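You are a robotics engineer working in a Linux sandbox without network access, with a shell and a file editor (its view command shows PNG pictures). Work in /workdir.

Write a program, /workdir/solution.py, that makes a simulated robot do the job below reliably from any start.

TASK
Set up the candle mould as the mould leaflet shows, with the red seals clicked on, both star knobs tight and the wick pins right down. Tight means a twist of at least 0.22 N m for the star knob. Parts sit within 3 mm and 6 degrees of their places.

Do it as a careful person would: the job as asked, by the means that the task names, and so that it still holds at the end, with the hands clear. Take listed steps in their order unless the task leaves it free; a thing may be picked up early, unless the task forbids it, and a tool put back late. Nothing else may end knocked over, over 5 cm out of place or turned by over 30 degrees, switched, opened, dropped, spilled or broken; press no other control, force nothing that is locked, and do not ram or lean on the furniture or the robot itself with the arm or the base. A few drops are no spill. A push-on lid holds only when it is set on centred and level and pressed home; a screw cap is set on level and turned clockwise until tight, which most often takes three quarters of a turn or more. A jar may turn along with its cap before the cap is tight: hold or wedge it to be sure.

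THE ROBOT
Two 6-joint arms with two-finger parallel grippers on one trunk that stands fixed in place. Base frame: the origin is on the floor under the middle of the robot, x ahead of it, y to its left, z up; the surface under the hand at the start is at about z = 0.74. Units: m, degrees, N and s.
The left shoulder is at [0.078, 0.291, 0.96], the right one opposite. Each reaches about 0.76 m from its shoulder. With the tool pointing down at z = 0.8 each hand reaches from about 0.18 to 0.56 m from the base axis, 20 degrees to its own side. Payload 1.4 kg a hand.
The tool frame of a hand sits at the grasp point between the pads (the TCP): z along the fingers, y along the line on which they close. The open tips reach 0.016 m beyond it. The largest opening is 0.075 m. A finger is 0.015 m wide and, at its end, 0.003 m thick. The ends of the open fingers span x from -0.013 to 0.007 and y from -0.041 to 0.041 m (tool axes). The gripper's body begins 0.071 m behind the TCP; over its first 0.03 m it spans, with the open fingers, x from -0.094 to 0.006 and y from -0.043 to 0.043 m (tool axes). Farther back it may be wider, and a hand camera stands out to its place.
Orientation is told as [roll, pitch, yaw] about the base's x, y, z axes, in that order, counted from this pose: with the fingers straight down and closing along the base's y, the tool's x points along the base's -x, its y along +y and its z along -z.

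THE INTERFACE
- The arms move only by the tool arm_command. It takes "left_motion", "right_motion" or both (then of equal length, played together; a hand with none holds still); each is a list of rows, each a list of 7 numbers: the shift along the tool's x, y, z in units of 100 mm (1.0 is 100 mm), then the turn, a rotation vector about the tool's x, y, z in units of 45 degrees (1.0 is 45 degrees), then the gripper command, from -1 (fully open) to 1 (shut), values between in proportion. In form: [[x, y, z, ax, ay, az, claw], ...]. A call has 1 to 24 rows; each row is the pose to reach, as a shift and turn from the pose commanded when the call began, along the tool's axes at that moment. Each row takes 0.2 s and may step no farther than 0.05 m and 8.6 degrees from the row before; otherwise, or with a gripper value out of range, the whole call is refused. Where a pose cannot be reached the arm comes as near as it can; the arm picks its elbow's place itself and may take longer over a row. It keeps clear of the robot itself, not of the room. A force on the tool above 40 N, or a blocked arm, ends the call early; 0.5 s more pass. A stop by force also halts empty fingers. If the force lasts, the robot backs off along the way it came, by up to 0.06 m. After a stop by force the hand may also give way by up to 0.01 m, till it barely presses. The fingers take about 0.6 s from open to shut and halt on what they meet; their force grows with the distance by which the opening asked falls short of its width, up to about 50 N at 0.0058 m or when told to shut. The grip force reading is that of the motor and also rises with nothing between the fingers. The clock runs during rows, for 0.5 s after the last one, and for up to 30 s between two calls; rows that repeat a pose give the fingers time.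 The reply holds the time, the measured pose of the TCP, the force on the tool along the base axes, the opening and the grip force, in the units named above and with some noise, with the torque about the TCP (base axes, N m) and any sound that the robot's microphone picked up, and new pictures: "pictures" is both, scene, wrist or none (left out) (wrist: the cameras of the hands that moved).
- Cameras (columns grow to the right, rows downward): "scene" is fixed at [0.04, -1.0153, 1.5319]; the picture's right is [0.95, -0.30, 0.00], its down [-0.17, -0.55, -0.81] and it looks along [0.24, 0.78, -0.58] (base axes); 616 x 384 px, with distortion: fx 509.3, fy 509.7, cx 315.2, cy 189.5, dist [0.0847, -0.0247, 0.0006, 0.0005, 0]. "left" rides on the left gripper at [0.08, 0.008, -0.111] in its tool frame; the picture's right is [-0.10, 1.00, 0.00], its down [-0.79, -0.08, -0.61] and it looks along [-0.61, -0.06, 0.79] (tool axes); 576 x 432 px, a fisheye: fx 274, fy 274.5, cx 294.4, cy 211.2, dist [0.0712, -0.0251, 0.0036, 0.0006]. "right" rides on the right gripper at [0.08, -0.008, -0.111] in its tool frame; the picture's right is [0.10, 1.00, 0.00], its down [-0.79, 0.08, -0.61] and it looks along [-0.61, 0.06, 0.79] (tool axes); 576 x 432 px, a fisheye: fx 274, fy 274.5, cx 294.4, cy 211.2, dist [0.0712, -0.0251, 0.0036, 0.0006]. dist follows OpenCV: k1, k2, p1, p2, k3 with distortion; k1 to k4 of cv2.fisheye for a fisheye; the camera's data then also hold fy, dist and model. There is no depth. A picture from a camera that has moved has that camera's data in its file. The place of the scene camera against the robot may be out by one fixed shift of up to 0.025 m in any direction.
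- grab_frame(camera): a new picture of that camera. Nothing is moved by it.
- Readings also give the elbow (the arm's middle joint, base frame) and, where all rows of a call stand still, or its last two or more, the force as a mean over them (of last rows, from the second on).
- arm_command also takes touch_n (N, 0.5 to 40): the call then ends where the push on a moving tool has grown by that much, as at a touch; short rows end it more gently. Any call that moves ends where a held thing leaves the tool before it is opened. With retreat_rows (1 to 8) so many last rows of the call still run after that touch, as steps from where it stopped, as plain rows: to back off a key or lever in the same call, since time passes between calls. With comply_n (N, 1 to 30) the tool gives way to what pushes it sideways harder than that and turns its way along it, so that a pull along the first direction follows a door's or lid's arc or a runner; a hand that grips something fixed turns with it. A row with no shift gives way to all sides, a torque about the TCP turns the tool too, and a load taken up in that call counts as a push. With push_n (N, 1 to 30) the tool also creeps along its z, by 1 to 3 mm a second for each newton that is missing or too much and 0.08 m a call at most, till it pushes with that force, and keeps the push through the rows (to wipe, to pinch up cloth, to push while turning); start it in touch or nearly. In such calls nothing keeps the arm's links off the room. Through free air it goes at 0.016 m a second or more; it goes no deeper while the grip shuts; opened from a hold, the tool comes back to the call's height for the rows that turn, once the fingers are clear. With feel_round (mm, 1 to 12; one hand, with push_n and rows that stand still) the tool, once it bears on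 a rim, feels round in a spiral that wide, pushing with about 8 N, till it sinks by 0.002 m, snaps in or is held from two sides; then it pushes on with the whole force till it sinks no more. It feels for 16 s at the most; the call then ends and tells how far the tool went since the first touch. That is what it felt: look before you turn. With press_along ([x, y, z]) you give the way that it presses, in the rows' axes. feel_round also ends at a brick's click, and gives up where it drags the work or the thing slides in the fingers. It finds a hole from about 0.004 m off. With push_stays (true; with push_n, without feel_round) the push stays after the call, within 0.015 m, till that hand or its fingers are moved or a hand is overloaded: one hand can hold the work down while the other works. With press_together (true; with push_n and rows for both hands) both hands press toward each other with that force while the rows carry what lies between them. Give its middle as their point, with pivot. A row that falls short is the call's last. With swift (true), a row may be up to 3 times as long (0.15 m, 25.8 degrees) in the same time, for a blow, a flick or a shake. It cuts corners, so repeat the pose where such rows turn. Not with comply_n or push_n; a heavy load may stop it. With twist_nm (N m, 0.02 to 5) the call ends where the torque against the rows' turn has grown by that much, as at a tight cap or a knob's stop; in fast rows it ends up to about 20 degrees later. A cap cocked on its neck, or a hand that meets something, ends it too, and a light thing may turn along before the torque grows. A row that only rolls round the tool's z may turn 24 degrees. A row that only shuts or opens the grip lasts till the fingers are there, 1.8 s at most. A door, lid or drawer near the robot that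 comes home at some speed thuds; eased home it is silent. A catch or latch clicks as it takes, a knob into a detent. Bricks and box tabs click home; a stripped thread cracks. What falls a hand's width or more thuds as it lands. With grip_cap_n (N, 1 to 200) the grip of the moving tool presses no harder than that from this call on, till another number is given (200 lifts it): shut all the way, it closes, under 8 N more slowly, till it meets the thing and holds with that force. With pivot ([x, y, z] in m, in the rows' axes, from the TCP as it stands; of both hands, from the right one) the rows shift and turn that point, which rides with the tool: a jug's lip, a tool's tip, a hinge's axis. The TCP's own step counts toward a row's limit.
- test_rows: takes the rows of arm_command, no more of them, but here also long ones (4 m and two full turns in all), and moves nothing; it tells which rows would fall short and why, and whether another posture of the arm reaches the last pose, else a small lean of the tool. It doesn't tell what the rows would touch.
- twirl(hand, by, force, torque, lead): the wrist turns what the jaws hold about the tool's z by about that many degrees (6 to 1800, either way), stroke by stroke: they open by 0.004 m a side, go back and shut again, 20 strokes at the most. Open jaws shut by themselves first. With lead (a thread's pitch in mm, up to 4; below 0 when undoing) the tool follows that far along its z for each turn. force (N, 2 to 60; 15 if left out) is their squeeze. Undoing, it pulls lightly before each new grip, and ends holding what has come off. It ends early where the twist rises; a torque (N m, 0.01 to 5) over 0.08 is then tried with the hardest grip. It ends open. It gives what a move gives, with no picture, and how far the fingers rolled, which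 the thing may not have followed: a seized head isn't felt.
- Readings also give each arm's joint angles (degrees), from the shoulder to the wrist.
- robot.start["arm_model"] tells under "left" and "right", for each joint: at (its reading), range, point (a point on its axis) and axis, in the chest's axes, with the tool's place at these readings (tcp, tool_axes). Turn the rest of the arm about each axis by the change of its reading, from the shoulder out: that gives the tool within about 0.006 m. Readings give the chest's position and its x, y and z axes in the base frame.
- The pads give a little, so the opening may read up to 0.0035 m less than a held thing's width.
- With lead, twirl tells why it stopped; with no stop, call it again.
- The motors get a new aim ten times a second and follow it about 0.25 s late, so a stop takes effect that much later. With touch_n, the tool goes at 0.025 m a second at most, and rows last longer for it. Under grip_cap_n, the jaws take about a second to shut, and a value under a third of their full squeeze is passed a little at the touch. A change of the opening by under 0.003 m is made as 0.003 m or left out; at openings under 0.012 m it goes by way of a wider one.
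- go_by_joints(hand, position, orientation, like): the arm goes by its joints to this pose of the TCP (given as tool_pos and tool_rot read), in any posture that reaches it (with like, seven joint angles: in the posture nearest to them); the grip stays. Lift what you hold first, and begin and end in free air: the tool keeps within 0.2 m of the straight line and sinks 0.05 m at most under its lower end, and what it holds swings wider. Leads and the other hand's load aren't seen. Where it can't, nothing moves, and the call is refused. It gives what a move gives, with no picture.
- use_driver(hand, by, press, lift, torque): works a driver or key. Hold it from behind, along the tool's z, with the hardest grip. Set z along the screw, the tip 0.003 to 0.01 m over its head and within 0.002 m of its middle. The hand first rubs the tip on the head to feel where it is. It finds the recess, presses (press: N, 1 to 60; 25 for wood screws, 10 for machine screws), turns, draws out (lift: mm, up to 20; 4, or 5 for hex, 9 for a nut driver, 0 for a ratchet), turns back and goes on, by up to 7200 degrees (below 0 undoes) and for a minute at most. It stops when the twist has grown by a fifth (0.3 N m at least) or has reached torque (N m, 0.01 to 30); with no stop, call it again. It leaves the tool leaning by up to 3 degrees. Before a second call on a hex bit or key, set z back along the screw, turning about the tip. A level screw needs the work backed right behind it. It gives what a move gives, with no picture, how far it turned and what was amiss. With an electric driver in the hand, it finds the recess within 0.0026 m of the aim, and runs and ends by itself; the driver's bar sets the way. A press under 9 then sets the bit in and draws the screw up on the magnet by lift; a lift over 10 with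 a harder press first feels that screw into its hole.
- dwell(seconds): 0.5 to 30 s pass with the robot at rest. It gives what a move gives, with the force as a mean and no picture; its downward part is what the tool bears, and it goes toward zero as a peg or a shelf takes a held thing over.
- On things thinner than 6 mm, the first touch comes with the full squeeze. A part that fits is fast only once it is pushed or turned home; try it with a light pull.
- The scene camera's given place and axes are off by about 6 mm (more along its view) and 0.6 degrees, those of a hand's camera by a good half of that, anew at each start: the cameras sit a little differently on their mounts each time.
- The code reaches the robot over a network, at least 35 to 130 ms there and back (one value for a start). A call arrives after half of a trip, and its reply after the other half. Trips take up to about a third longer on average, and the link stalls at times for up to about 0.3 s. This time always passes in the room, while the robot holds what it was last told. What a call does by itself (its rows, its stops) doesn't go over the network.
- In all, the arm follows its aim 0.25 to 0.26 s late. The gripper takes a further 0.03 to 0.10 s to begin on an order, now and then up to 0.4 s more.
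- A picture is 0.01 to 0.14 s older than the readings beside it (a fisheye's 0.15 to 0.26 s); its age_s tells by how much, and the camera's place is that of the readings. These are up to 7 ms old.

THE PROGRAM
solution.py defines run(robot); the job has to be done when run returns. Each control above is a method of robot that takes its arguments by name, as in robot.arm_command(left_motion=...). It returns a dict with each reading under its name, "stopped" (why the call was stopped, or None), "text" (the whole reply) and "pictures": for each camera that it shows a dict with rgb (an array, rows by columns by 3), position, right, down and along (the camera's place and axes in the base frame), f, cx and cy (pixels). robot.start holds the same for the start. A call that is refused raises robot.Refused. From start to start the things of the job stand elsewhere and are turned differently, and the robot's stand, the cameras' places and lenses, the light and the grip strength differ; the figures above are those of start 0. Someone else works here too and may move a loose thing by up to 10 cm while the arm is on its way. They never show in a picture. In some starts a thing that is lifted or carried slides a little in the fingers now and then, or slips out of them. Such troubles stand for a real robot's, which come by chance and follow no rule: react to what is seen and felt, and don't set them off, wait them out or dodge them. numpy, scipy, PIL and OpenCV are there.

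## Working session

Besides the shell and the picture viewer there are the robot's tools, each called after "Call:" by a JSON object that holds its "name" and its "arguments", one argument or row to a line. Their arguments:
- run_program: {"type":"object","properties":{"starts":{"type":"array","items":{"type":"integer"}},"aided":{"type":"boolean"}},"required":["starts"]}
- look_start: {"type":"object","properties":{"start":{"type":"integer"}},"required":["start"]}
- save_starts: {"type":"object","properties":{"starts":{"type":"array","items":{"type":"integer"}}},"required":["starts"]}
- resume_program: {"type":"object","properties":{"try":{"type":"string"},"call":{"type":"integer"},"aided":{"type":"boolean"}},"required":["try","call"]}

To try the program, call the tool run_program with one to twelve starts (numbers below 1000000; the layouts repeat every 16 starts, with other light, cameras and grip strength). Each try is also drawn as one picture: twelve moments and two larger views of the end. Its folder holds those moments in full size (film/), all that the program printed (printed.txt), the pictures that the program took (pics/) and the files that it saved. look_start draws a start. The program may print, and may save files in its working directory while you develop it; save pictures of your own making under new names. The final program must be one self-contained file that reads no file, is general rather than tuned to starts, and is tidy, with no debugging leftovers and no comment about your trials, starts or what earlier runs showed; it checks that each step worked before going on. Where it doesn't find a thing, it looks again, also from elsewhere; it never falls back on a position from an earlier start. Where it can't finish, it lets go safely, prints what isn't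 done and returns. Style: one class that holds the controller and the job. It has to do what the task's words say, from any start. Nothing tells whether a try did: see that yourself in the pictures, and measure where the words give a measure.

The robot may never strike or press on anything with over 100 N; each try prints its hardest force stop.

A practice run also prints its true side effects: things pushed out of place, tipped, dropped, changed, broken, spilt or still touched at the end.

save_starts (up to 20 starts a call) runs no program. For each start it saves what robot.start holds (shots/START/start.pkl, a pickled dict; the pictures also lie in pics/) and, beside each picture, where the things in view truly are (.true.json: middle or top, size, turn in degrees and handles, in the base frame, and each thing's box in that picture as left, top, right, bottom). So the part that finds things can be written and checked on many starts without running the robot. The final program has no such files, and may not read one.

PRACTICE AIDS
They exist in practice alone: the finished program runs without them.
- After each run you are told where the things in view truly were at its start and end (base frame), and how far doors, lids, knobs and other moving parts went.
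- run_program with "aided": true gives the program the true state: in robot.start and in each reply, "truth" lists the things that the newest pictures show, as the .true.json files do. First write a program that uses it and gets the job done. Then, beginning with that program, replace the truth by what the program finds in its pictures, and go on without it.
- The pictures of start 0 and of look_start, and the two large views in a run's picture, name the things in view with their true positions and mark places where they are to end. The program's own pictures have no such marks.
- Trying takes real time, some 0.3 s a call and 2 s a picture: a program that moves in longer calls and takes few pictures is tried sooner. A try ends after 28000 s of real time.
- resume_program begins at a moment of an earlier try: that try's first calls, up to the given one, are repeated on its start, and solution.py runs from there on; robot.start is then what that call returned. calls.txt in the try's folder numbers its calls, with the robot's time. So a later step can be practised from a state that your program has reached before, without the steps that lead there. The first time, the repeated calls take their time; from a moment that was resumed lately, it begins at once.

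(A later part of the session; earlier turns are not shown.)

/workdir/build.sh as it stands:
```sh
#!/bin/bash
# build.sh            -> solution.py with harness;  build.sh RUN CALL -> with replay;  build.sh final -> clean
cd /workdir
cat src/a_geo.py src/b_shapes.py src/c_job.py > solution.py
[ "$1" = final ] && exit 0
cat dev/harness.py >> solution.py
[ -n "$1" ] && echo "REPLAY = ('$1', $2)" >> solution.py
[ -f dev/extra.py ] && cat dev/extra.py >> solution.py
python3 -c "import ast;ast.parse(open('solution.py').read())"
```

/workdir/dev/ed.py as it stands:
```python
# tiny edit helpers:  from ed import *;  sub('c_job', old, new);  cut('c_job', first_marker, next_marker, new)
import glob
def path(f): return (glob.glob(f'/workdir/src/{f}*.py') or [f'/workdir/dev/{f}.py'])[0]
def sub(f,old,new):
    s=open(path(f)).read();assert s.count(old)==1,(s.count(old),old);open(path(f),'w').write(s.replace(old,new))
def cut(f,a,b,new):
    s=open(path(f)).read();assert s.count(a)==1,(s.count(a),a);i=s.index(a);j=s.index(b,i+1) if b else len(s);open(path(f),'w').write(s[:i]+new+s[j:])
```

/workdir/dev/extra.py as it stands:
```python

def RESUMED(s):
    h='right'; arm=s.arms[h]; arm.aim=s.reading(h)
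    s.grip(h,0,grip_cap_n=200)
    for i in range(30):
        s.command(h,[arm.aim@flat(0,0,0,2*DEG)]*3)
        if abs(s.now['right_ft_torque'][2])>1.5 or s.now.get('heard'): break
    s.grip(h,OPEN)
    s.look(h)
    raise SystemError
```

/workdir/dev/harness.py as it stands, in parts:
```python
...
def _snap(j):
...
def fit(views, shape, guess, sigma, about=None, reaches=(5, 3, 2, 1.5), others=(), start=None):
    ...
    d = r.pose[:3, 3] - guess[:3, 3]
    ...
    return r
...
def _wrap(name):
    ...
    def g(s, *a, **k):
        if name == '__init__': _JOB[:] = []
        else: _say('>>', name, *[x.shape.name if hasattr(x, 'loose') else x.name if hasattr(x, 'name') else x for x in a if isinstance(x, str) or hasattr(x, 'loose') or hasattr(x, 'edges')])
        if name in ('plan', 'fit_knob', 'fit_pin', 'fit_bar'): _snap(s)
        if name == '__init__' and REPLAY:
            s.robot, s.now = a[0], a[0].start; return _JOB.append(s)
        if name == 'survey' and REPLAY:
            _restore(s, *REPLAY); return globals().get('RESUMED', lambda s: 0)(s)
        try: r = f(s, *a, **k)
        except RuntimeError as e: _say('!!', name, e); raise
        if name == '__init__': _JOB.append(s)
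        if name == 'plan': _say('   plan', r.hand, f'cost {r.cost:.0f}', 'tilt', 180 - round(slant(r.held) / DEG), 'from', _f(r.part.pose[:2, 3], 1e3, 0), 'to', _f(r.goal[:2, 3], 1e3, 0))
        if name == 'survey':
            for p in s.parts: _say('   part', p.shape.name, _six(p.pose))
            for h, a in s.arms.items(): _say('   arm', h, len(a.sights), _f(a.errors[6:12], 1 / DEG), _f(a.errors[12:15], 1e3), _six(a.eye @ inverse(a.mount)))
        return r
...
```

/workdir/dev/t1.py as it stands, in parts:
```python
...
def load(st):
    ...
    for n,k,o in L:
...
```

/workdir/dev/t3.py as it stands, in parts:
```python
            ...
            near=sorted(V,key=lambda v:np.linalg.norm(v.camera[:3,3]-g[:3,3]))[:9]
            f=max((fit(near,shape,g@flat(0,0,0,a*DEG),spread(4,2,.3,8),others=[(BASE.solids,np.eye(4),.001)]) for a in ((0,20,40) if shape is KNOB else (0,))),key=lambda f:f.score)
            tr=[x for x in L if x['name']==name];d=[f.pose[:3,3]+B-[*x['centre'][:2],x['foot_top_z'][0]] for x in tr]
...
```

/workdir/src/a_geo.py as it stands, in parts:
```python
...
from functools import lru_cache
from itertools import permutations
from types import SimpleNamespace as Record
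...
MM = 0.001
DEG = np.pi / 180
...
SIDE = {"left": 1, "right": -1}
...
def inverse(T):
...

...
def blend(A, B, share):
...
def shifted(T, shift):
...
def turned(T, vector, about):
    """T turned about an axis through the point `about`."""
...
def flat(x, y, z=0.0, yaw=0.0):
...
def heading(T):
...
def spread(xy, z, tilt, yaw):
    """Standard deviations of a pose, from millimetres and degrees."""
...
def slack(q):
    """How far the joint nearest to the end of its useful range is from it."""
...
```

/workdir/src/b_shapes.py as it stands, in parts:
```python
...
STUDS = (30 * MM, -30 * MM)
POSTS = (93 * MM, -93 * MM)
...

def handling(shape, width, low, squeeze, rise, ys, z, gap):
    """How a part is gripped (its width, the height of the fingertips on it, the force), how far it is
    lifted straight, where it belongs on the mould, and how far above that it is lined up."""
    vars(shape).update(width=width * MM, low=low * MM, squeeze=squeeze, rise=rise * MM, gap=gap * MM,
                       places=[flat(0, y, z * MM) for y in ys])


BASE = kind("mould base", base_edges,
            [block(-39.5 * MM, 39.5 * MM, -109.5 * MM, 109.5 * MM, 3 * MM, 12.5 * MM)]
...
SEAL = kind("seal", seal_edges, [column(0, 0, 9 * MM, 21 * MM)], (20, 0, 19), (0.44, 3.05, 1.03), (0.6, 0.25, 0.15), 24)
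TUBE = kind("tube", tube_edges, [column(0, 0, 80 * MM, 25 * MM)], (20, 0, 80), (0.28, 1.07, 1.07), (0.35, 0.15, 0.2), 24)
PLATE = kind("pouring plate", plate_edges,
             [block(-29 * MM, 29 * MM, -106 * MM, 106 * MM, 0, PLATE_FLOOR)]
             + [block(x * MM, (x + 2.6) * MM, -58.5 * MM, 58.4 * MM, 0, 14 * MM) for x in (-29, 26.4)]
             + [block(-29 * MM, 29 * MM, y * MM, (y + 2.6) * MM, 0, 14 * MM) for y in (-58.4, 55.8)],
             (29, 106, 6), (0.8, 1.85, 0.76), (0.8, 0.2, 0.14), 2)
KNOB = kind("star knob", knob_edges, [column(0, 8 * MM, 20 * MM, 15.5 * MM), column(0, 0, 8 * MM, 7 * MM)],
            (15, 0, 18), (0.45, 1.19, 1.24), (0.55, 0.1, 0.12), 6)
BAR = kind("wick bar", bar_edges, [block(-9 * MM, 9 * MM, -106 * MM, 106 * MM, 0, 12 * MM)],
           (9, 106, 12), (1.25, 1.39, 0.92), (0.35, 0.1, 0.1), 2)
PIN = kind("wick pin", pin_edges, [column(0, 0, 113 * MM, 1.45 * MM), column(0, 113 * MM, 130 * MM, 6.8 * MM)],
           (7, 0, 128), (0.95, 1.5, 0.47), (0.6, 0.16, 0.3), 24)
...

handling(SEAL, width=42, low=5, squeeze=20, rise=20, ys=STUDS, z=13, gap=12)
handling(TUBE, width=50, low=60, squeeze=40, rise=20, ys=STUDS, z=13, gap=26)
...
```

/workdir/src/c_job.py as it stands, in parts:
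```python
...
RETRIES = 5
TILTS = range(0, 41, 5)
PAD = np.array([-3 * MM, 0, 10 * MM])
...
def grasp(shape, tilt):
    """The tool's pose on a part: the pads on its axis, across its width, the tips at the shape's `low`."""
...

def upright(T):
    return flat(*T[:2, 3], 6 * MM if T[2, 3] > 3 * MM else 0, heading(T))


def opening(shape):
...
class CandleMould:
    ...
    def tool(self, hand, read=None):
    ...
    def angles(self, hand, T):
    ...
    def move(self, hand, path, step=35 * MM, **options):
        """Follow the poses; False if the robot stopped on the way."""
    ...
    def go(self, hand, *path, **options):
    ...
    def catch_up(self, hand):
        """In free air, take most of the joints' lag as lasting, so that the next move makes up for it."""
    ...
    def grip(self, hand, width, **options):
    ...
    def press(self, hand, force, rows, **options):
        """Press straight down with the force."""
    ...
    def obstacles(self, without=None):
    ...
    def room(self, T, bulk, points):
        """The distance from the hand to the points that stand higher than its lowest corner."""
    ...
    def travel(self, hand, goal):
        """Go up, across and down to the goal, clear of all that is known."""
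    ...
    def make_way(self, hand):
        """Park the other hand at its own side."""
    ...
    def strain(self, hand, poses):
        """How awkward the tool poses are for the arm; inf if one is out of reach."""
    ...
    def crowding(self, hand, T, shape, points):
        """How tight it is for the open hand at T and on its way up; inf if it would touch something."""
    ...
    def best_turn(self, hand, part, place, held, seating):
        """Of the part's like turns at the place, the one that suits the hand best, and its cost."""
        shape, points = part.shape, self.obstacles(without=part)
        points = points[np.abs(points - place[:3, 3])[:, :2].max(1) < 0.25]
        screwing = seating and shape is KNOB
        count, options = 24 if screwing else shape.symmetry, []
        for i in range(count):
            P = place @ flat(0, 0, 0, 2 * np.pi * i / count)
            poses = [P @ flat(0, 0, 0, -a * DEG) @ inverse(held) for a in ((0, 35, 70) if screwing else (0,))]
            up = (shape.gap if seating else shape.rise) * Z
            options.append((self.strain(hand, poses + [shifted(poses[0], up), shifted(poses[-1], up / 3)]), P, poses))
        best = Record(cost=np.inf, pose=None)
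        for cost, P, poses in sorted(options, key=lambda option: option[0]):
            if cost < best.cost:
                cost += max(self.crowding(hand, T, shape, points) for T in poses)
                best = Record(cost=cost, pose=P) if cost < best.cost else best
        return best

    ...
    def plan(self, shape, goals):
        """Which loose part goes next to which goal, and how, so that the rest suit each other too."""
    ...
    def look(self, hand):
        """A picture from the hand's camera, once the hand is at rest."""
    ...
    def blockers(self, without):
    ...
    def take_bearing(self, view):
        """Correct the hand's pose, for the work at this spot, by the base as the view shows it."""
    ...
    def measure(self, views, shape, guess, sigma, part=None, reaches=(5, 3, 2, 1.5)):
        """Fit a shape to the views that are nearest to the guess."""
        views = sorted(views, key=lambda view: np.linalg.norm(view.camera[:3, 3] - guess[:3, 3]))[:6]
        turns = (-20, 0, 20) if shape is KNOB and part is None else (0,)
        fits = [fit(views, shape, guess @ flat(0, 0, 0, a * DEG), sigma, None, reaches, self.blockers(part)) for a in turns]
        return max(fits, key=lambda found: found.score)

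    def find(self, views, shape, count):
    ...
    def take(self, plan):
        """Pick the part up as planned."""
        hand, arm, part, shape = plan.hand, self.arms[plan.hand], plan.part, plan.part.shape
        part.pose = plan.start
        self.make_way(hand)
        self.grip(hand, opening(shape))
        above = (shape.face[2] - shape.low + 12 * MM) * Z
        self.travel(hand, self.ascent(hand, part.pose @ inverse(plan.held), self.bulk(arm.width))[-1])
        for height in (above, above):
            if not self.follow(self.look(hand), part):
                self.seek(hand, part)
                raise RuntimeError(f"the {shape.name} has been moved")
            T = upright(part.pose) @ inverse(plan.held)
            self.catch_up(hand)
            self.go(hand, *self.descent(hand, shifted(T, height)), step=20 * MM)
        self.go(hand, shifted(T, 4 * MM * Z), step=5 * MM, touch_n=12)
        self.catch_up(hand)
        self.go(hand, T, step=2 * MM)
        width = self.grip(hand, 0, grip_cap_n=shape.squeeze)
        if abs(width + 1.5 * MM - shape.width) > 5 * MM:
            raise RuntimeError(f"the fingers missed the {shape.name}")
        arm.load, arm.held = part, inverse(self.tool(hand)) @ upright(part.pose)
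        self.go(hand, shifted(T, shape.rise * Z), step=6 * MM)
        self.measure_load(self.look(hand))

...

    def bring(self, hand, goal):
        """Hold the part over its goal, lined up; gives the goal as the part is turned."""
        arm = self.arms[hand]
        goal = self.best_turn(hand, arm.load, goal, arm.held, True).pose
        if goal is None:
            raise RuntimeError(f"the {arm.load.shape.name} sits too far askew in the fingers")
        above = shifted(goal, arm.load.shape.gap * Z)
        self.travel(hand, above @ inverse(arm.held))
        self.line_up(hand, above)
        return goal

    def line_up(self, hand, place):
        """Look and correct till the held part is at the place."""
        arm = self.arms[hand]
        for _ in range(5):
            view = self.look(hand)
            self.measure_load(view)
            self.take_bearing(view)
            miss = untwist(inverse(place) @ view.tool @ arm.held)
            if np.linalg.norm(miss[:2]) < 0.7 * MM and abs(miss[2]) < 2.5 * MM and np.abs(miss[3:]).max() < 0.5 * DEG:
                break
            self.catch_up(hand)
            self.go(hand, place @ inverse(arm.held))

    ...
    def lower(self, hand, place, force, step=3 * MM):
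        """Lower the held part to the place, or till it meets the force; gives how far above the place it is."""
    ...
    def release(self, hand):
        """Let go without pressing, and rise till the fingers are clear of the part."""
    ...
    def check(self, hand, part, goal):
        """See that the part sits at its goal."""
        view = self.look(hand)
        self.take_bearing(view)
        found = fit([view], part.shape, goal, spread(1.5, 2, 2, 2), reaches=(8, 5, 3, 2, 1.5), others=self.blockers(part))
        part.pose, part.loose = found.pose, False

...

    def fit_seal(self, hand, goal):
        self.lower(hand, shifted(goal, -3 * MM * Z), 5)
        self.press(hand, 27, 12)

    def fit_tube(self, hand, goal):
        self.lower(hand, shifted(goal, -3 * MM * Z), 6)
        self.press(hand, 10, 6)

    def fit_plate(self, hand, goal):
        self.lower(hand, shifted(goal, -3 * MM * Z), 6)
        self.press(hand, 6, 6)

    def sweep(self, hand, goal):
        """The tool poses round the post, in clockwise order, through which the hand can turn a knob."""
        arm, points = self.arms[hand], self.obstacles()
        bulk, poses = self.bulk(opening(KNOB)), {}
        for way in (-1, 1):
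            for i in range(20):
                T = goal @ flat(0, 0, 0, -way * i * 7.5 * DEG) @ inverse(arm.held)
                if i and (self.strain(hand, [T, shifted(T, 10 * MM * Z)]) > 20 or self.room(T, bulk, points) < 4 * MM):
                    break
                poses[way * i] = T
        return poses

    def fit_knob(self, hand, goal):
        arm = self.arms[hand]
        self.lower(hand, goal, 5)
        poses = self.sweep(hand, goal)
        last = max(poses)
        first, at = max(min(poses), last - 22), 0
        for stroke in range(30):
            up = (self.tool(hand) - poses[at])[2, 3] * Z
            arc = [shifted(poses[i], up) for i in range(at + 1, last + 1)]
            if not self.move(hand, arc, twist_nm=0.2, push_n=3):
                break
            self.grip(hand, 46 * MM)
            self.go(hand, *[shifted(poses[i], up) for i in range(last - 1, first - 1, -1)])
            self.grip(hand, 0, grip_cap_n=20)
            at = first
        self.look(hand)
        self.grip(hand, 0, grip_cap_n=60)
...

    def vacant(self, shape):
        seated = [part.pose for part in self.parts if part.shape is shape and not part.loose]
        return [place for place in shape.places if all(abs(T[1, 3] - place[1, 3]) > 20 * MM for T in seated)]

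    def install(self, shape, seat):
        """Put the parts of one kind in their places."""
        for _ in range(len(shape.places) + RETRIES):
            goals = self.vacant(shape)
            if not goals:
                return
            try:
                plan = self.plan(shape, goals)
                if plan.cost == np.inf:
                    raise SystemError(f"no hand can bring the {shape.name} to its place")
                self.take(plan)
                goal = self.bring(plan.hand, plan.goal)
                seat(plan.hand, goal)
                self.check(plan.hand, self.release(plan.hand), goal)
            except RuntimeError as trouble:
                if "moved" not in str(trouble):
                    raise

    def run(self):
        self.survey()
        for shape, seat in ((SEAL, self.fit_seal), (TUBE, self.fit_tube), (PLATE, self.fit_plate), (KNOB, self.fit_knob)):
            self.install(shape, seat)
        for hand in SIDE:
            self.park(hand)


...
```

```bash
cd /workdir && awk '/>> fit_(seal|tube|plate)/{f=1} />> plan/{f=0} f' runs/010_start0/log.txt | grep -v "true\|>> \|SNAP" | sed -e 's/arm_c/c/; s/  */ /g; s/mould //' | cut -c1-210 | head -64
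```

```text
#64 148s l c5 {'touch_n': 5} [3.2 33.5 39.6] [-135 3 -1] load[0.4 30.9 19.7][0.7 0.4 -135.2] F [-3 2 1] [0.02 -0.06 -0.02] w42.2 22N stopped in row 5 (left hand): the force on the tool changed by as much as was
#65 151s l c12 {'push_n': 27, 'press_along': [-0.05, 0.01, 1.0]} [4.1 36.9 26.0] [-135 5 -1] load[1.8 34.9 5.9][3.1 2.0 -134.7] F [-4 -1 26] [-0.18 0.10 0.03] w42.2 21N heard: snap
#66 152s l c1 [5.1 35.8 29.2] [-135 5 -1] load[2.9 33.7 9.1][3.2 1.5 -134.8] F [-2 -3 17] [-0.19 -0.09 -0.02] w42.2 22N 
#67 153s l c1 [5.1 35.5 30.1] [-135 5 -1] load[2.7 33.2 10.1][2.6 1.3 -134.6] F [-3 0 10] [0.01 -0.10 0.01] w42.2 21N 
#68 154s l c1 [5.3 35.3 30.9] [-135 4 -1] load[2.8 33.0 10.9][2.3 1.1 -134.5] F [-3 4 5] [0.04 -0.09 0.01] w42.2 22N 
#69 155s l c2 [3.3 36.7 30.2] [-135 4 -2] F [0 -2 8] [-0.16 -0.13 -0.01] w60.2 0N 
#70 156s l c3 [2.6 34.7 51.7] [-135 2 -2] F [-1 1 -0] [0.00 -0.03 0.01] w60.2 0N 
#71 157s l c3P [2.7 34.7 51.9] [-135 2 -2] F [-1 1 0] [0.00 -0.02 0.01] w60.2 0N 
 fit base v[71] s0.92/258 b0.2 [0.7 0.8 0.2][-0.1 0.1 0.2] d [0.7 0.8 0.2] [-0.1 0.1 0.2]
 fit seal v[71] s0.90/89 b-0.3 [0.3 30.3 13.9][-1.2 0.5 -135.0] d [0.3 0.3 0.9] [-0.0 1.0 0.0]
#97 208s r c5 {'touch_n': 5} [2.4 -32.7 32.4] [135 -0 1] load[0.4 -30.8 14.6][-0.0 0.3 134.7] F [-1 -0 1] [-0.01 -0.02 -0.02] w42.2 22N stopped in row 5 (right hand): the force on the tool changed by as much as
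#98 211s r c12 {'push_n': 27, 'press_along': [0.01, -0.01, 1.0]} [1.8 -33.6 25.6] [135 0 1] load[-0.2 -32.0 7.8][-0.4 1.2 134.7] F [-5 1 27] [0.32 -0.18 0.09] w42.6 19N heard: snap
#99 212s r c1 [2.3 -33.3 28.2] [135 0 1] load[0.3 -31.6 10.4][-0.4 0.8 134.6] F [-2 3 11] [0.01 -0.13 -0.02] w42.6 19N 
#100 212s r c1 [2.8 -33.2 28.9] [135 -0 1] load[0.8 -31.4 11.1][-0.2 0.6 134.5] F [-1 2 7] [-0.01 -0.12 -0.04] w42.6 20N 
#101 214s r c2 [-1.7 -36.8 29.9] [134 -0 2] F [-1 1 7] [0.08 -0.10 -0.01] w59.5 0N 
#102 215s r c2 [-1.0 -37.0 44.6] [135 -1 2] F [1 -0 -1] [-0.01 -0.03 -0.01] w59.5 0N 
#103 216s r c3P [-0.9 -36.9 44.8] [135 -1 2] F [1 0 -0] [-0.03 -0.02 -0.03] w59.5 0N 
 fit base v[103] s0.93/255 b0.7 [0.7 -0.5 0.9][0.1 0.1 -0.1] d [0.7 -0.5 0.9] [0.1 0.1 -0.1]
 fit seal v[103] s0.87/89 b-0.6 [-0.3 -30.4 12.9][0.7 0.1 135.0] d [-0.3 -0.4 -0.1] [0.1 0.5 -0.0]
#124 255s r c10 {'touch_n': 6} [-1.7 -30.9 88.5] [30 0 -0] load[0.6 -29.7 13.1][-0.0 -0.0 30.2] F [-1 -1 1] [0.00 -0.01 -0.04] w49.0 39N 
#125 257s r c6 {'push_n': 10, 'press_along': [-0.01, 0.0, 1.0]} [-2.3 -31.1 87.3] [30 1 -0] load[-0.3 -30.0 11.9][0.0 0.2 30.2] F [3 1 11] [0.18 0.00 0.01] w49.0 39N 
#126 258s r c1 [-1.8 -31.3 87.8] [30 1 -0] load[0.3 -30.1 12.4][0.0 0.1 30.2] F [-0 -1 5] [0.10 -0.02 0.00] w49.0 39N 
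#127 259s r c2 [-0.8 -30.7 87.4] [30 0 -0] F [-1 -0 1] [-0.06 0.02 0.02] w67.8 0N 
#128 260s r c4 [1.3 -29.9 116.0] [30 0 -0] F [-1 -1 -0] [-0.02 -0.01 -0.03] w67.8 0N 
#129 262s r c3P [1.4 -29.9 116.1] [30 0 -0] F [0 -0 -2] [-0.01 -0.02 0.00] w67.8 0N 
 fit base v[129] s0.96/285 b0.3 [-0.1 -0.3 0.3][0.0 -0.0 -0.1] d [-0.1 -0.3 0.3] [0.0 -0.0 -0.1]
 fit tube v[129] s0.78/193 b-0.1 [0.5 -29.6 13.5][0.1 -0.0 30.0] d [0.5 0.4 0.5] [0.1 0.0 0.0]
#161 318s l c10 {'touch_n': 6} [-1.6 32.9 86.5] [-60 -24 0] load[0.6 29.0 12.5][-0.1 -0.3 -60.1] F [-1 1 5] [-0.03 0.03 -0.03] w49.0 40N 
#162 320s l c6 {'push_n': 10, 'press_along': [0.41, -0.0, 0.91]} [-1.8 33.0 85.7] [-60 -24 0] load[0.2 29.0 11.7][-0.1 -0.1 -60.1] F [-1 2 10] [-0.03 0.04 -0.02] w49.0 39N 
#163 320s l c1 [-1.6 33.1 86.2] [-60 -24 0] load[0.6 29.2 12.2][-0.1 -0.3 -60.1] F [-2 0 8] [-0.06 0.03 0.01] w49.0 39N 
#164 321s l c1 [-1.8 32.9 86.5] [-60 -24 0] load[0.4 28.9 12.5][-0.1 -0.3 -60.1] F [-3 3 3] [-0.05 0.01 -0.01] w49.0 40N 
#165 322s l c2 [0.1 32.0 84.2] [-60 -24 0] F [-1 2 -0] [-0.01 0.02 0.00] w68.2 0N 
#166 323s l c3 [1.1 32.3 111.6] [-60 -24 0] F [0 -1 -1] [0.00 0.01 0.00] w68.2 0N 
#167 325s l c3P [1.1 32.2 111.6] [-60 -24 0] F [1 -1 -0] [-0.01 0.00 -0.03] w68.2 0N 
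 fit base v[167] s0.81/209 b0.3 [-0.0 -0.0 1.2][-0.1 -0.1 -0.1] d [-0.0 -0.0 1.2] [-0.1 -0.1 -0.1]
 fit tube v[167] s0.76/193 b0.3 [0.5 28.7 13.3][-0.8 -0.6 -60.0] d [0.5 -1.3 0.3] [-0.9 -0.2 -0.0]
#190 370s r c17 {'touch_n': 6} [-0.1 -2.0 113.0] [90 -5 -0] load[-0.1 1.2 93.8][0.2 -0.3 0.2] F [-0 0 1] [-0.02 0.04 -0.02] w57.6 50N stopped in row 17 (right hand): the force on the tool changed by as much as 
#191 372s r c6 {'push_n': 6, 'press_along': [0.09, 0.0, 1.0]} [-0.2 -1.9 112.5] [90 -5 -0] load[-0.2 1.3 93.3][0.2 -0.3 0.2] F [-2 -2 2] [0.05 0.02 -0.02] w57.6 50N 
#192 373s r c2 [-0.4 -2.5 111.8] [90 -5 -0] F [-1 -1 1] [-0.02 0.05 -0.01] w74.6 0N 
#193 374s r c2 [-0.1 -3.7 127.7] [90 -5 0] F [1 0 -1] [0.01 0.01 0.00] w74.6 0N 
#194 375s r c3P [0.0 -3.7 127.7] [90 -5 -0] F [-0 0 -1] [0.01 -0.01 -0.03] w74.6 0N 
 fit base v[194] s0.96/28 b0.0 [0.3 -0.1 0.0][0.0 -0.0 -0.0] d [0.3 -0.1 0.0] [0.0 -0.0 -0.0]
 fit pouring plate v[194] s0.89/315 b0.4 [0.6 -0.1 94.4][0.3 0.1 -0.0] d [0.6 -0.1 0.9] [0.3 0.1 -0.0]
```

```bash
cd /workdir && rm dev/extra.py && cat > /tmp/e.py <<'E'
import sys;sys.path.insert(0,'/workdir/dev')
from ed import *
cut('b_','def handling(','BASE = kind','''def handling(shape, width, low, squeeze, rise, ys, z, gap, proud):
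    """How a part is gripped (its width, the height of the fingertips on it, the force), how far it is
    lifted straight, where it belongs on the mould, how far above that it is lined up, and how far
    above that it may come to rest before it is pressed or screwed home."""
    vars(shape).update(width=width * MM, low=low * MM, squeeze=squeeze, rise=rise * MM, gap=gap * MM,
                       proud=proud * MM, places=[flat(0, y, z * MM) for y in ys])


''')
cut('b_','handling(SEAL','\n\n# ----','''handling(SEAL, width=42, low=5, squeeze=40, rise=20, ys=STUDS, z=13, gap=12, proud=7.5)
handling(TUBE, width=50, low=60, squeeze=40, rise=20, ys=STUDS, z=13, gap=26, proud=8)
handling(PLATE, width=58, low=3, squeeze=60, rise=30, ys=[0], z=94.5, gap=44, proud=4)
handling(KNOB, width=34, low=6, squeeze=40, rise=20, ys=POSTS, z=99.5, gap=38, proud=11)
handling(BAR, width=18, low=2.5, squeeze=60, rise=25, ys=[0], z=119.5, gap=18, proud=5)
handling(PIN, width=14, low=116, squeeze=60, rise=45, ys=STUDS, z=18.5, gap=117, proud=8)
''')
cut('c_','        screwing = seating and','        best = Record(cost=np.inf','''        up, options = (shape.gap if seating else shape.rise) * Z, []
        for i in range(shape.symmetry):
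            P = place @ flat(0, 0, 0, 2 * np.pi * i / shape.symmetry)
            T = P @ inverse(held)
            options.append((self.strain(hand, [T, shifted(T, up)]), P, T))
''')
sub('c_','for cost, P, poses in sorted','for cost, P, T in sorted')
sub('c_','cost += max(self.crowding(hand, T, shape, points) for T in poses)','cost += self.crowding(hand, T, shape, points)')
sub('b_','(15, 0, 18), (0.45, 1.19, 1.24), (0.55, 0.1, 0.12), 6)','(15, 0, 18), (0.45, 1.19, 1.24), (0.55, 0.1, 0.12), 6)')
cut('c_','    def bring(','    def line_up','''    def bring(self, hand, goal):
        """Lower the held part into its goal, anew if it catches; gives the goal as the part is turned."""
        arm, shape = self.arms[hand], self.arms[hand].load.shape
        goal = self.best_turn(hand, arm.load, goal, arm.held, True).pose
        if goal is None:
            raise RuntimeError(f"the {shape.name} sits too far askew in the fingers")
        above = shifted(goal, shape.gap * Z)
        self.travel(hand, above @ inverse(arm.held))
        for _ in range(RETRIES):
            self.line_up(hand, above)
            if any(self.lower(hand, shifted(goal, -2 * MM * Z), 5) < shape.proud + 2 * MM for _ in range(2)):
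                return goal
            self.go(hand, above @ inverse(arm.held), step=4 * MM)
        raise RuntimeError(f"the {shape.name} does not go into its place")

''')
cut('c_','    def fit_seal','    def vacant','''    def fit_seal(self, hand, goal):
        self.press(hand, 27, 12)
        self.check(hand, self.release(hand), goal)

    def fit_plain(self, hand, goal):
        self.press(hand, 8, 6)
        self.check(hand, self.release(hand), goal)

    def fit_pin(self, hand, goal):
        self.press(hand, 12, 8)
        self.check(hand, self.release(hand), goal)

    def sweep(self, hand, tilt, knob):
        """The longest run of tool poses, clockwise round the post, through which the hand can turn the knob."""
        bulk, points = self.bulk(opening(KNOB)), self.obstacles(without=knob)
        poses = [knob.pose @ flat(0, 0, 4 * MM, -yaw) @ grasp(KNOB, tilt) for yaw in np.arange(0, 360, 7.5) * DEG]
        free = [slack(self.angles(hand, T)) > 4 * DEG and self.room(T, bulk, points) > 3 * MM for T in poses]
        runs = [[T for _, T in run] for ok, run in groupby(zip(free * 2, poses * 2), key=lambda pair: pair[0]) if ok]
        longest = max(runs, key=len, default=[])
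        return longest[max(0, len(longest) - STROKE) // 2:][:STROKE]

    def fit_knob(self, hand, goal):
        """Screw the knob down stroke by stroke, with the hand and grasp that give the longest strokes."""
        knob = self.release(hand)
        knob.pose = goal
        sweeps = {(other, tilt): self.sweep(other, tilt * DEG, knob) for other in SIDE for tilt in TILTS}
        hand, tilt = max(sweeps, key=lambda key: len(sweeps[key]) - key[1] / 4 + 3 * (key[0] == hand))
        arc, above = sweeps[hand, tilt], 30 * MM * Z
        if len(arc) < 5:
            raise RuntimeError("no hand has room to turn the star knob")
        self.make_way(hand)
        self.grip(hand, opening(KNOB))
        self.travel(hand, shifted(arc[0], above))
        self.take_bearing(self.look(hand))
        self.catch_up(hand)
        self.go(hand, arc[0], step=5 * MM)
        down = tight = False
        for _ in range(STROKE * 20 // len(arc)):
            self.grip(hand, 0, grip_cap_n=60 if down else 35)
            if down:
                tight = self.tighten(hand, arc)
            down = not down and not self.move(hand, arc[1:], twist_nm=0.2)
            self.grip(hand, opening(KNOB))
            if tight:
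                break
            at = np.argmin([np.linalg.norm(T - self.tool(hand)) for T in arc])
            self.go(hand, *arc[at::-1])
        self.go(hand, shifted(self.tool(hand), above), step=10 * MM)
        if not tight:
            raise RuntimeError("the star knob does not come tight")
        self.check(hand, knob, goal)

    def tighten(self, hand, arc):
        """Turn on in small steps while the twist is read; True if the knob has borne enough."""
        torques, borne = [0.0], 0.0
        for T in [blend(A, B, share) for A, B in zip(arc[:8], arc[1:]) for share in (0.5, 1)]:
            self.go(hand, T, T)
            torques.append(self.now[hand + "_ft_torque"][2])
            borne = max(borne, min(torques[-2:]))
            if borne > TWIST_AIM:
                break
        return borne > TWIST_ENOUGH

''')
sub('c_','''                goal = self.bring(plan.hand, plan.goal)
                seat(plan.hand, goal)
                self.check(plan.hand, self.release(plan.hand), goal)
''','''                seat(plan.hand, self.bring(plan.hand, plan.goal))
''')
sub('c_','''        for shape, seat in ((SEAL, self.fit_seal), (TUBE, self.fit_tube), (PLATE, self.fit_plate), (KNOB, self.fit_knob)):''','''        for shape, seat in ((SEAL, self.fit_seal), (TUBE, self.fit_plain), (PLATE, self.fit_plain),
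                            (KNOB, self.fit_knob), (BAR, self.fit_plain), (PIN, self.fit_pin)):''')
sub('c_','TILTS = range','''STROKE = 23
# The twist read at a knob includes the wrist's friction, so both lie well above the 0.22 N m asked for.
TWIST_AIM, TWIST_ENOUGH = 0.42, 0.32
TILTS = range''')
sub('a_','import permutations','import groupby, permutations')
sub('c_','''        found = fit([view], part.shape, goal, spread(1.5, 2, 2, 2), reaches=(8, 5, 3, 2, 1.5), others=self.blockers(part))
''','''        found = self.measure([view], part.shape, goal, spread(1.5, 2, 2, 2), part, (8, 5, 3, 2, 1.5))
''')
sub('c_','if shape is KNOB and part is None else','if shape is KNOB else')
sub('c_','''        return max(fits, key=lambda found: found.score)
''','''        return max(fits, key=lambda found: found.score)
''')
sub('harness',"if name in ('plan', 'fit_knob', 'fit_pin', 'fit_bar'): _snap(s)","if name in ('plan', 'line_up') or name.startswith('fit_'): _snap(s)")
E
python3 /tmp/e.py && grep -n "part wick\|part pin" runs/010_start0/log.txt; grep -n "SNAP" runs/010_start0/log.txt; grep -n "turns = " src/c_job.py
```

```text
91:   part pin block [80.8 -194.3 -0.3][-0.1 -0.4 27.5]
99:   part wick bar [-115.5 -105.6 -0.3][0.1 -0.0 -20.5]
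303:        turns = (-20, 0, 20) if shape is KNOB else (0,)
```

```bash
cd /workdir && cat > /tmp/e.py <<'E'
import sys;sys.path.insert(0,'/workdir/dev')
from ed import *
sub('b_','(15, 0, 18), (0.45, 1.19, 1.24), (0.55, 0.1, 0.12), 6)','(15, 0, 18), (0.45, 1.19, 1.24), (0.55, 0.1, 0.12), 24)')
sub('c_','''            T = upright(part.pose) @ inverse(plan.held)
''','''            T = upright(part.pose, plan.start if shape.symmetry > 2 else part.pose) @ inverse(plan.held)
''')
sub('c_','''def upright(T):
    return flat(*T[:2, 3], 6 * MM if T[2, 3] > 3 * MM else 0, heading(T))''','''def upright(T, like=None):
    return flat(*T[:2, 3], 6 * MM if T[2, 3] > 3 * MM else 0, heading(T if like is None else like))''')
E
python3 /tmp/e.py && ./build.sh
```

```text
(no output)
```

Call:
{"name": "run_program", "arguments": {
  "starts": [0,5],
  "aided": true
}}

```text
start 0: the program ran to its end; ended at 602 s after 391 calls; force stops 0; side effects: cm plate is still touched; picture: runs/015_start0/film.png
truly, at the start (base frame, m): mould tube middle [0.54, -0.013, 0.78], turned -60.0 degrees; wick pin middle [0.506, -0.248, 0.811], turned -63.0 degrees; mould tube middle [0.541, -0.106, 0.78], turned -84.0 degrees; wick pin middle [0.525, -0.29, 0.811], turned -63.0 degrees; pouring plate middle [0.27, 0.066, 0.747], turned -79.0 degrees; wick bar middle [0.319, -0.181, 0.746], turned -111.0 degrees; mould seal middle [0.475, 0.108, 0.75], turned 161.0 degrees; star knob middle [0.431, -0.255, 0.75], turned -90.0 degrees; mould seal middle [0.377, 0.076, 0.75], turned 3.0 degrees; star knob middle [0.407, -0.376, 0.75], turned -54.0 degrees; mould base middle [0.435, -0.075, 0.806], turned -90.0 degrees; pin block middle [0.515, -0.269, 0.762], turned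 -63.0 degrees; mould leaflet middle [0.711, -0.075, 0.873], turned -84.0 degrees; brass link middle [0.513, 0.463, 0.76], turned -90.0 degrees
truly, at the end (base frame, m): mould tube middle [0.436, -0.045, 0.794], turned -68.0 degrees; wick pin middle [0.506, -0.248, 0.811], turned -63.0 degrees; mould tube middle [0.435, -0.105, 0.794], turned -179.0 degrees; wick pin middle [0.527, -0.291, 0.811], turned -63.0 degrees; pouring plate middle [0.529, -0.292, 0.884], turned -167.0 degrees; wick bar middle [0.319, -0.181, 0.746], turned -111.0 degrees; star knob middle [0.431, -0.255, 0.75], turned -90.0 degrees; star knob middle [0.405, -0.376, 0.75], turned -54.0 degrees; pin block middle [0.515, -0.269, 0.762], turned -63.0 degrees; mould base middle [0.435, -0.075, 0.806], turned -90.0 degrees; scrap tray middle [0.42, -0.51, 0.752], turned -90.0 degrees; mould leaflet middle [0.711, -0.075, 0.873], turned -84.0 degrees; wing nut middle [0.46, -0.626, 0.885], turned -90.0 degrees; brass link middle [0.513, 0.463, 0.76], turned -90.0 degrees; brass link middle [0.513, 0.507, 0.76], turned -90.0 degrees
y", line 711, in go
    raise RuntimeError(f"the {hand} arm was stopped: {self.now['stopped']}")
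RuntimeError: the right arm was stopped: stopped in row 3 (right hand): the force on the tool changed by as much as was asked; the commanded pose now lies on the row's line, as far along as the tool got

start 5: the program ran to its end; ended at 1203 s after 677 calls; force stops 0; side effects: cm pin is still touched; picture: runs/015_start5/film.png
truly, at the start (base frame, m): mould tube middle [0.554, 0.018, 0.78], turned 177.0 degrees; wick pin middle [0.563, -0.378, 0.811], turned -91.0 degrees; mould tube middle [0.551, -0.169, 0.78], turned -17.0 degrees; wick pin middle [0.56, -0.425, 0.811], turned -91.0 degrees; pouring plate middle [0.3, -0.059, 0.747], turned 60.0 degrees; wick bar middle [0.325, -0.332, 0.746], turned -94.0 degrees; mould seal middle [0.305, 0.095, 0.75], turned -57.0 degrees; star knob middle [0.543, -0.311, 0.75], turned -68.0 degrees; mould seal middle [0.451, -0.001, 0.75], turned -95.0 degrees; star knob middle [0.417, -0.431, 0.75], turned 174.0 degrees; scrap tray middle [0.42, -0.61, 0.752], turned -90.0 degrees; wing nut middle [0.46, -0.726, 0.885], turned -90.0 degrees; pin block middle [0.562, -0.401, 0.762], turned -92.0 degrees; mould base middle [0.435, -0.175, 0.806], turned -90.0 degrees; brass link middle [0.513, 0.363, 0.76], turned -90.0 degrees; reed cap middle [0.46, -0.855, 0.863], turned -90.0 degrees
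truly, at the end (base frame, m): mould tube middle [0.433, -0.146, 0.794], turned 147.0 degrees; wick pin middle [0.421, -0.207, 0.835], turned -59.0 degrees; mould tube middle [0.435, -0.205, 0.794], turned 105.0 degrees; wick pin middle [0.429, -0.15, 0.944], turned -48.0 degrees; pouring plate middle [0.436, -0.174, 0.842], turned 90.0 degrees; wick bar middle [0.436, -0.176, 0.866], turned 90.0 degrees; mould seal middle [0.435, -0.145, 0.765], turned -138.0 degrees; star knob middle [0.435, -0.082, 0.85], turned -130.0 degrees; mould seal middle [0.435, -0.205, 0.764], turned -134.0 degrees; star knob middle [0.435, -0.268, 0.85], turned 111.0 degrees; mould base middle [0.435, -0.175, 0.806], turned -90.0 degrees; mould leaflet middle [0.759, -0.136, 0.873], turned -97.0 degrees; pin block middle [0.563, -0.401, 0.762], turned -92.0 degrees; brass link middle [0.513, 0.407, 0.76], turned -90.0 degrees; brass link middle [0.513, 0.363, 0.76], turned -90.0 degrees
        ~~~~~~~~~~^^^^^^^^^^^^^^^^^^^^^^
  File "solution.py", line 1248, in g
    try: r = f(s, *a, **k)
             ~^^^^^^^^^^^^
  File "solution.py", line 1026, in bring
    raise RuntimeError(f"the {shape.name} does not go into its place")
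RuntimeError: the wick pin does not go into its place
```

```bash
cd /workdir && for s in 0 5; do tail -1 runs/015_start$s/log.txt; grep -c "^#.*P " runs/015_start$s/log.txt; ls -l --time-style=full-iso runs/015_start$s/log.txt runs/015_start$s/solution.py; grep -n "plan [lr]\|!!\|>> seek" runs/015_start$s/log.txt | cut -c1-150; done
```

```text
cpu 55.005868772
103
-rw-r--r-- 1 agent agent 78865 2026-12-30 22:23:13.920910476 +0000 runs/015_start0/log.txt
-rw-r--r-- 1 agent agent 63978 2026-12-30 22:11:41.640286369 +0000 runs/015_start0/solution.py
125:   plan left cost 4 tilt 0 from [40 183] to [0 30]
216:   plan right cost 21 tilt 0 from [-59 150] to [0 -30]
327:   plan right cost 5 tilt 0 from [106 -31] to [0 -30]
386:   plan left cost 29 tilt 25 from [104 62] to [0 30]
469:   plan right cost 9 tilt 5 from [-165 140] to [0 0]
532:   plan right cost 2 tilt 0 from [-28 -301] to [0 -93]
547:>> seek right star knob
563:!! take the star knob has been moved
566:   plan right cost 2 tilt 0 from [-28 -302] to [0 -93]
581:>> seek right star knob
597:!! take the star knob has been moved
600:   plan right cost 3 tilt 0 from [-29 -301] to [0 -93]
615:>> seek right star knob
631:!! take the star knob has been moved
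634:   plan right cost 3 tilt 0 from [-29 -302] to [0 -93]
649:>> seek right star knob
665:!! take the star knob has been moved
668:   plan right cost 2 tilt 0 from [-30 -302] to [0 -93]
683:>> seek right star knob
699:!! take the star knob has been moved
702:   plan right cost 2 tilt 0 from [-29 -302] to [0 -93]
717:>> seek right star knob
733:!! take the star knob has been moved
736:   plan right cost 2 tilt 0 from [-30 -302] to [0 -93]
751:>> seek right star knob
767:!! take the star knob has been moved
771:   plan right cost 23 tilt 5 from [-116 -105] to [0 0]
779:>> seek right wick bar
789:!! take the wick bar has been moved
792:   plan right cost 26 tilt 5 from [-115 -106] to [0 0]
799:>> seek right wick bar
809:!! take the wick bar has been moved
812:   plan right cost 25 tilt 5 from [-116 -106] to [0 0]
819:>> seek right wick bar
829:!! take the wick bar has been moved
832:   plan right cost 24 tilt 5 from [-116 -107] to [0 0]
839:>> seek right wick bar
849:!! take the wick bar has been moved
852:   plan right cost 24 tilt 5 from [-116 -106] to [0 0]
859:>> seek right wick bar
869:!! take the wick bar has been moved
872:   plan right cost 24 tilt 5 from [-116 -106] to [0 0]
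879:>> seek right wick bar
889:!! take the wick bar has been moved
893:   plan right cost 16 tilt 15 from [90 -216] to [0 -30]
906:!! take the right arm was stopped: stopped in row 3 (right hand): the force on the tool changed by as much as was asked; the commanded pose now li
907:!! install the right arm was stopped: stopped in row 3 (right hand): the force on the tool changed by as much as was asked; the commanded pose now
cpu 61.508454013000005
133
-rw-r--r-- 1 agent agent 134017 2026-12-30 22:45:12.042422459 +0000 runs/015_start5/log.txt
-rw-r--r-- 1 agent agent  63978 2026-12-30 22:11:41.104643365 +0000 runs/015_start5/solution.py
125:   plan right cost 13 tilt 5 from [-130 269] to [0 30]
215:   plan right cost 22 tilt 5 from [16 175] to [0 -30]
226:>> seek right seal
235:!! take the seal has been moved
238:   plan left cost 70 tilt 40 from [69 163] to [0 -30]
349:   plan right cost 5 tilt 0 from [116 5] to [0 -30]
436:   plan left cost 29 tilt 25 from [121 193] to [0 30]
543:   plan right cost 3 tilt 0 from [-135 116] to [0 0]
603:   plan right cost 3 tilt 0 from [-18 -257] to [0 -93]
755:   plan right cost 9 tilt 0 from [108 -137] to [0 93]
889:   plan right cost 14 tilt 0 from [-109 -157] to [0 0]
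966:   plan right cost 20 tilt 15 from [129 -204] to [0 -30]
1241:   plan right cost 20 tilt 20 from [126 -250] to [0 30]
1432:!! bring the wick pin does not go into its place
1433:!! install the wick pin does not go into its place
```

View /workdir/runs/015_start0/film.png

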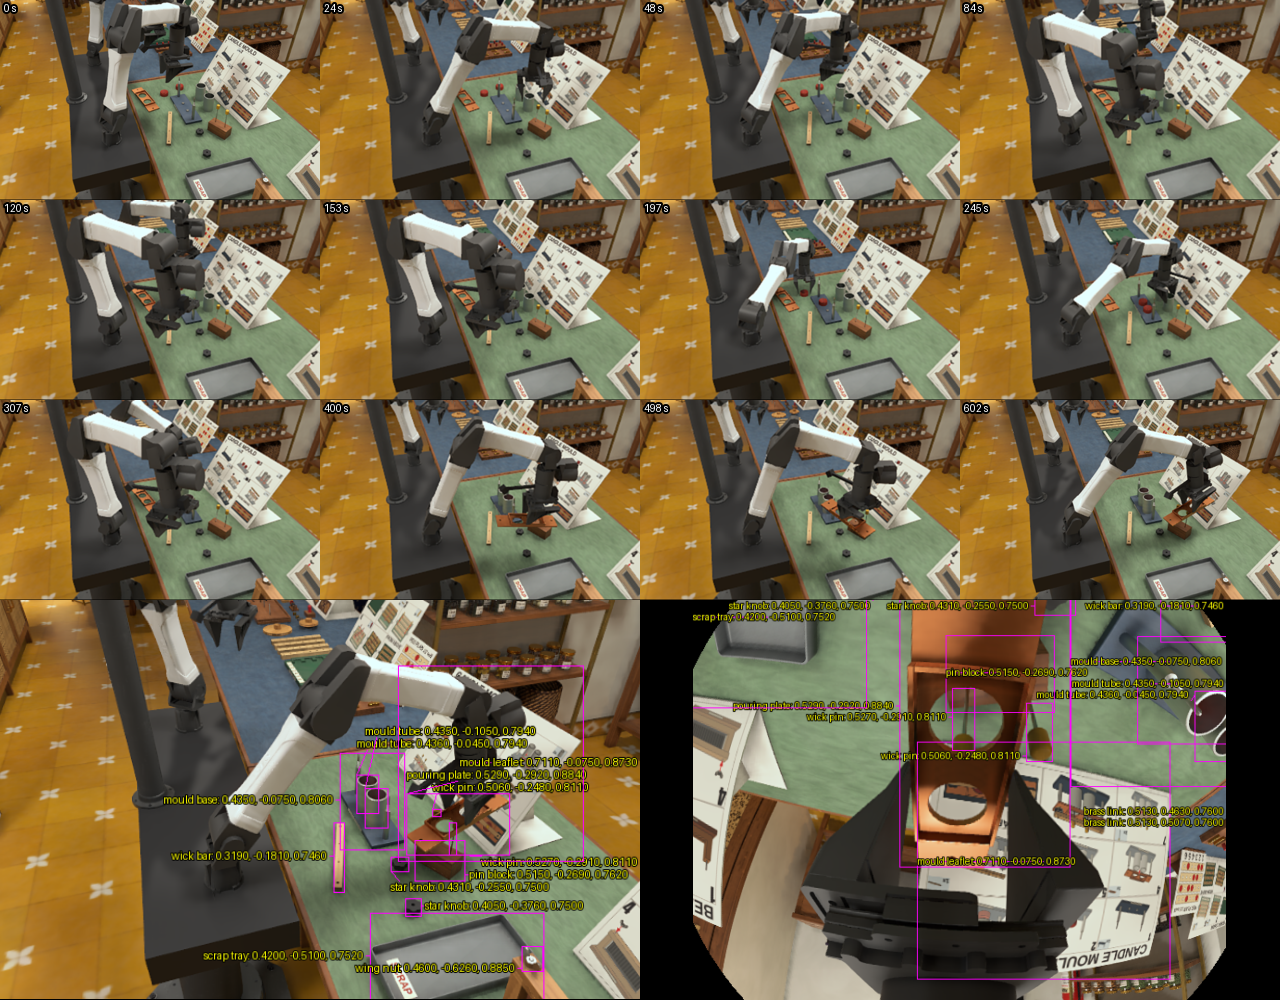

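```bash
cd /workdir && sed -n 469,531p runs/015_start0/log.txt | sed -e 's/arm_c/c/; s/  */ /g; s/mould //' | cut -c1-200 | grep -v "fit base\|SNAP"
```

```text
 plan right cost 9 tilt 5 from [-165 140] to [0 0]
>> take
#201 323s l c24 [-127.8 512.8 274.5] [26 -15 -1] F [-1 0 -0] [0.00 -0.02 -0.06] w67.8 0N 
#202 325s l c7 [-230.9 535.2 276.4] [50 -12 0] F [1 1 1] [-0.01 -0.04 0.01] w67.8 0N 
#203 326s r c2 [-232.2 -382.2 277.8] [-52 -11 0] F [0 0 -1] [0.01 0.00 0.03] w74.9 0N 
#204 332s r c24 [-47.1 -78.8 229.6] [51 -7 -1] F [-1 -0 0] [-0.01 0.05 0.02] w74.9 0N 
#205 334s r c12 [-160.8 135.4 172.2] [100 -5 -0] F [-0 -1 -0] [-0.04 -0.03 0.00] w74.9 0N 
#206 335s r c1 [-160.7 135.3 172.1] [100 -5 -0] F [-1 -1 0] [-0.03 0.03 -0.01] w74.9 0N 
#207 336s r c1P [-160.7 135.4 172.1] [100 -5 -0] F [-1 -1 -1] [0.00 -0.03 0.01] w74.9 0N 
 fit pouring plate v[207] s0.99/345 b-0.0 [-165.9 140.9 -0.5][-0.0 -0.0 10.8] d [-1.0 0.5 -0.5] [-0.0 -0.0 0.2]
#208 338s r c9 [-167.7 137.5 36.2] [101 -5 0] F [0 0 1] [-0.02 0.01 -0.02] w74.9 0N 
#209 339s r c1 [-167.7 137.5 36.3] [101 -5 0] F [0 -0 1] [-0.03 0.00 0.03] w74.9 0N 
#210 340s r c1P [-167.7 137.5 36.2] [101 -5 0] F [1 -0 0] [-0.04 -0.02 0.04] w74.9 0N 
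 fit pouring plate v[210] s0.97/336 b0.0 [-167.2 141.4 -0.3][0.0 -0.0 10.9] d [-1.2 0.5 -0.3] [0.0 -0.0 0.1]
#211 341s r c1 [-167.3 137.1 34.2] [101 -5 0] F [-1 -2 0] [-0.03 -0.02 0.03] w74.9 0N 
#212 342s r c3 {'touch_n': 12} [-167.2 138.2 24.1] [101 -5 0] F [-0 -0 1] [-0.01 0.02 0.01] w74.9 0N 
#213 343s r c3 [-167.3 137.9 18.7] [101 -5 0] F [1 -0 0] [0.00 -0.01 0.01] w74.9 0N 
#214 344s r c2 {'grip_cap_n': 60} [-166.6 138.1 17.2] [101 -5 -0] F [1 2 0] [-0.06 0.01 0.05] w57.6 50N 
#215 346s r c5 [-166.8 136.5 43.8] [101 -5 0] load[-167.3 139.8 26.6][-0.1 0.1 10.8] F [-0 0 -3] [0.04 -0.04 -0.01] w57.6 50N 
 true pouring plate [-167 140 34] -79.0 0 foot 26
#216 347s r c1 [-166.8 136.6 43.8] [101 -5 0] load[-167.3 139.9 26.6][-0.1 0.1 10.8] F [1 -0 -2] [-0.01 0.01 -0.04] w57.6 50N 
 true pouring plate [-167 140 34] -79.0 0 foot 26
#217 347s r c1P [-166.7 136.6 43.9] [101 -5 0] load[-167.2 139.9 26.7][-0.1 0.1 10.8] F [-0 1 -3] [0.04 0.00 0.03] w57.6 50N 
 true pouring plate [-167 140 34] -79.0 0 foot 26
 fit pouring plate v[217] s0.92/312 b0.1 [-167.5 140.4 27.4][-0.0 0.1 10.6] d [-0.3 0.5 0.7] [0.1 -0.0 -0.2]
>> bring right
#218 351s r c16 [-1.1 -3.8 159.8] [90 -5 0] load[-1.1 0.1 143.3][0.2 -0.0 -0.1] F [0 1 -1] [0.00 0.02 0.00] w57.6 49N 
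 true pouring plate [0 -1 151] -90.0 0 foot 143
>> line_up right
#219 352s r c1 [-1.2 -3.8 159.8] [90 -5 0] load[-1.3 0.1 143.3][0.2 0.1 -0.1] F [-0 -1 -1] [-0.01 0.00 -0.04] w57.6 50N 
 true pouring plate [0 -1 151] -90.0 0 foot 143
#220 353s r c1P [-1.2 -3.8 159.7] [90 -5 0] load[-1.3 0.1 143.2][0.2 0.1 -0.1] F [1 -0 -1] [-0.01 0.00 -0.04] w57.6 50N 
 true pouring plate [-1 -1 151] -90.0 0 foot 143
 fit pouring plate v[220] s0.95/312 b0.1 [-1.3 0.1 143.2][0.3 0.1 -0.0] d [-0.0 0.0 -0.0] [0.1 0.0 0.0]
#221 354s r c1 [0.3 -4.5 154.8] [90 -5 0] load[0.2 -0.5 138.3][0.3 0.1 -0.1] F [0 -0 -1] [0.00 0.05 0.03] w57.6 51N 
 true pouring plate [0 0 146] -90.0 0 foot 138
#222 354s r c1 [0.2 -4.5 154.7] [90 -5 0] load[0.1 -0.5 138.2][0.3 0.1 -0.1] F [-0 -0 -1] [-0.04 -0.02 -0.01] w57.6 50N 
 true pouring plate [0 0 146] -90.0 0 foot 138
#223 355s r c1P [0.2 -4.5 154.7] [90 -5 0] load[0.1 -0.5 138.2][0.3 0.1 -0.1] F [0 0 -2] [-0.06 0.00 -0.03] w57.6 50N 
 true pouring plate [0 0 146] -90.0 0 foot 138
 fit pouring plate v[223] s0.94/312 b0.1 [0.1 -0.6 138.2][0.3 0.1 -0.1] d [0.0 -0.0 0.0] [-0.0 0.0 -0.0]
#224 359s r c16 {'touch_n': 5} [0.6 -3.0 110.5] [90 -5 0] load[0.6 0.9 94.1][0.1 0.0 -0.0] F [-3 -1 -2] [-0.01 -0.05 -0.02] w57.6 50N stopped in row 16 (right hand): the force on the tool changed by a
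 true pouring plate [1 1 102] -90.0 0 foot 94
>> fit_plain right
#225 361s r c6 {'push_n': 8, 'press_along': [0.09, -0.0, 1.0]} [0.8 -3.2 109.8] [90 -5 0] load[0.7 0.7 93.3][0.1 0.1 -0.0] F [0 1 8] [0.20 -0.01 0.02] w57.6 50N 
 true pouring plate [1 1 102] -90.0 0 foot 94
>> release right
#226 362s r c1 [0.7 -2.8 110.3] [90 -5 0] load[0.6 1.1 93.8][0.1 0.2 -0.0] F [2 0 5] [0.25 0.02 0.00] w57.6 50N 
 true pouring plate [1 1 102] -90.0 0 foot 94
#227 363s r c2 [1.6 -2.3 108.5] [90 -5 0] F [-3 -2 0] [0.02 0.01 0.01] w74.6 0N 
#228 364s r c2 [2.1 -1.7 121.6] [90 -5 0] F [-1 -2 -1] [0.00 -0.01 0.01] w74.6 0N 
>> check right pouring plate
#229 365s r c1 [2.3 -1.5 122.0] [90 -5 0] F [-1 -1 -2] [0.01 -0.03 0.03] w74.6 0N 
#230 365s r c1P [2.4 -1.4 122.0] [90 -5 0] F [1 -1 -1] [0.01 -0.04 0.04] w74.6 0N 
 fit pouring plate v[230] s0.95/309 b0.1 [0.1 1.6 94.8][-0.0 -0.3 0.1] d [0.1 1.6 0.3] [-0.0 -0.3 0.1]
>> install star knob
>> plan star knob
```

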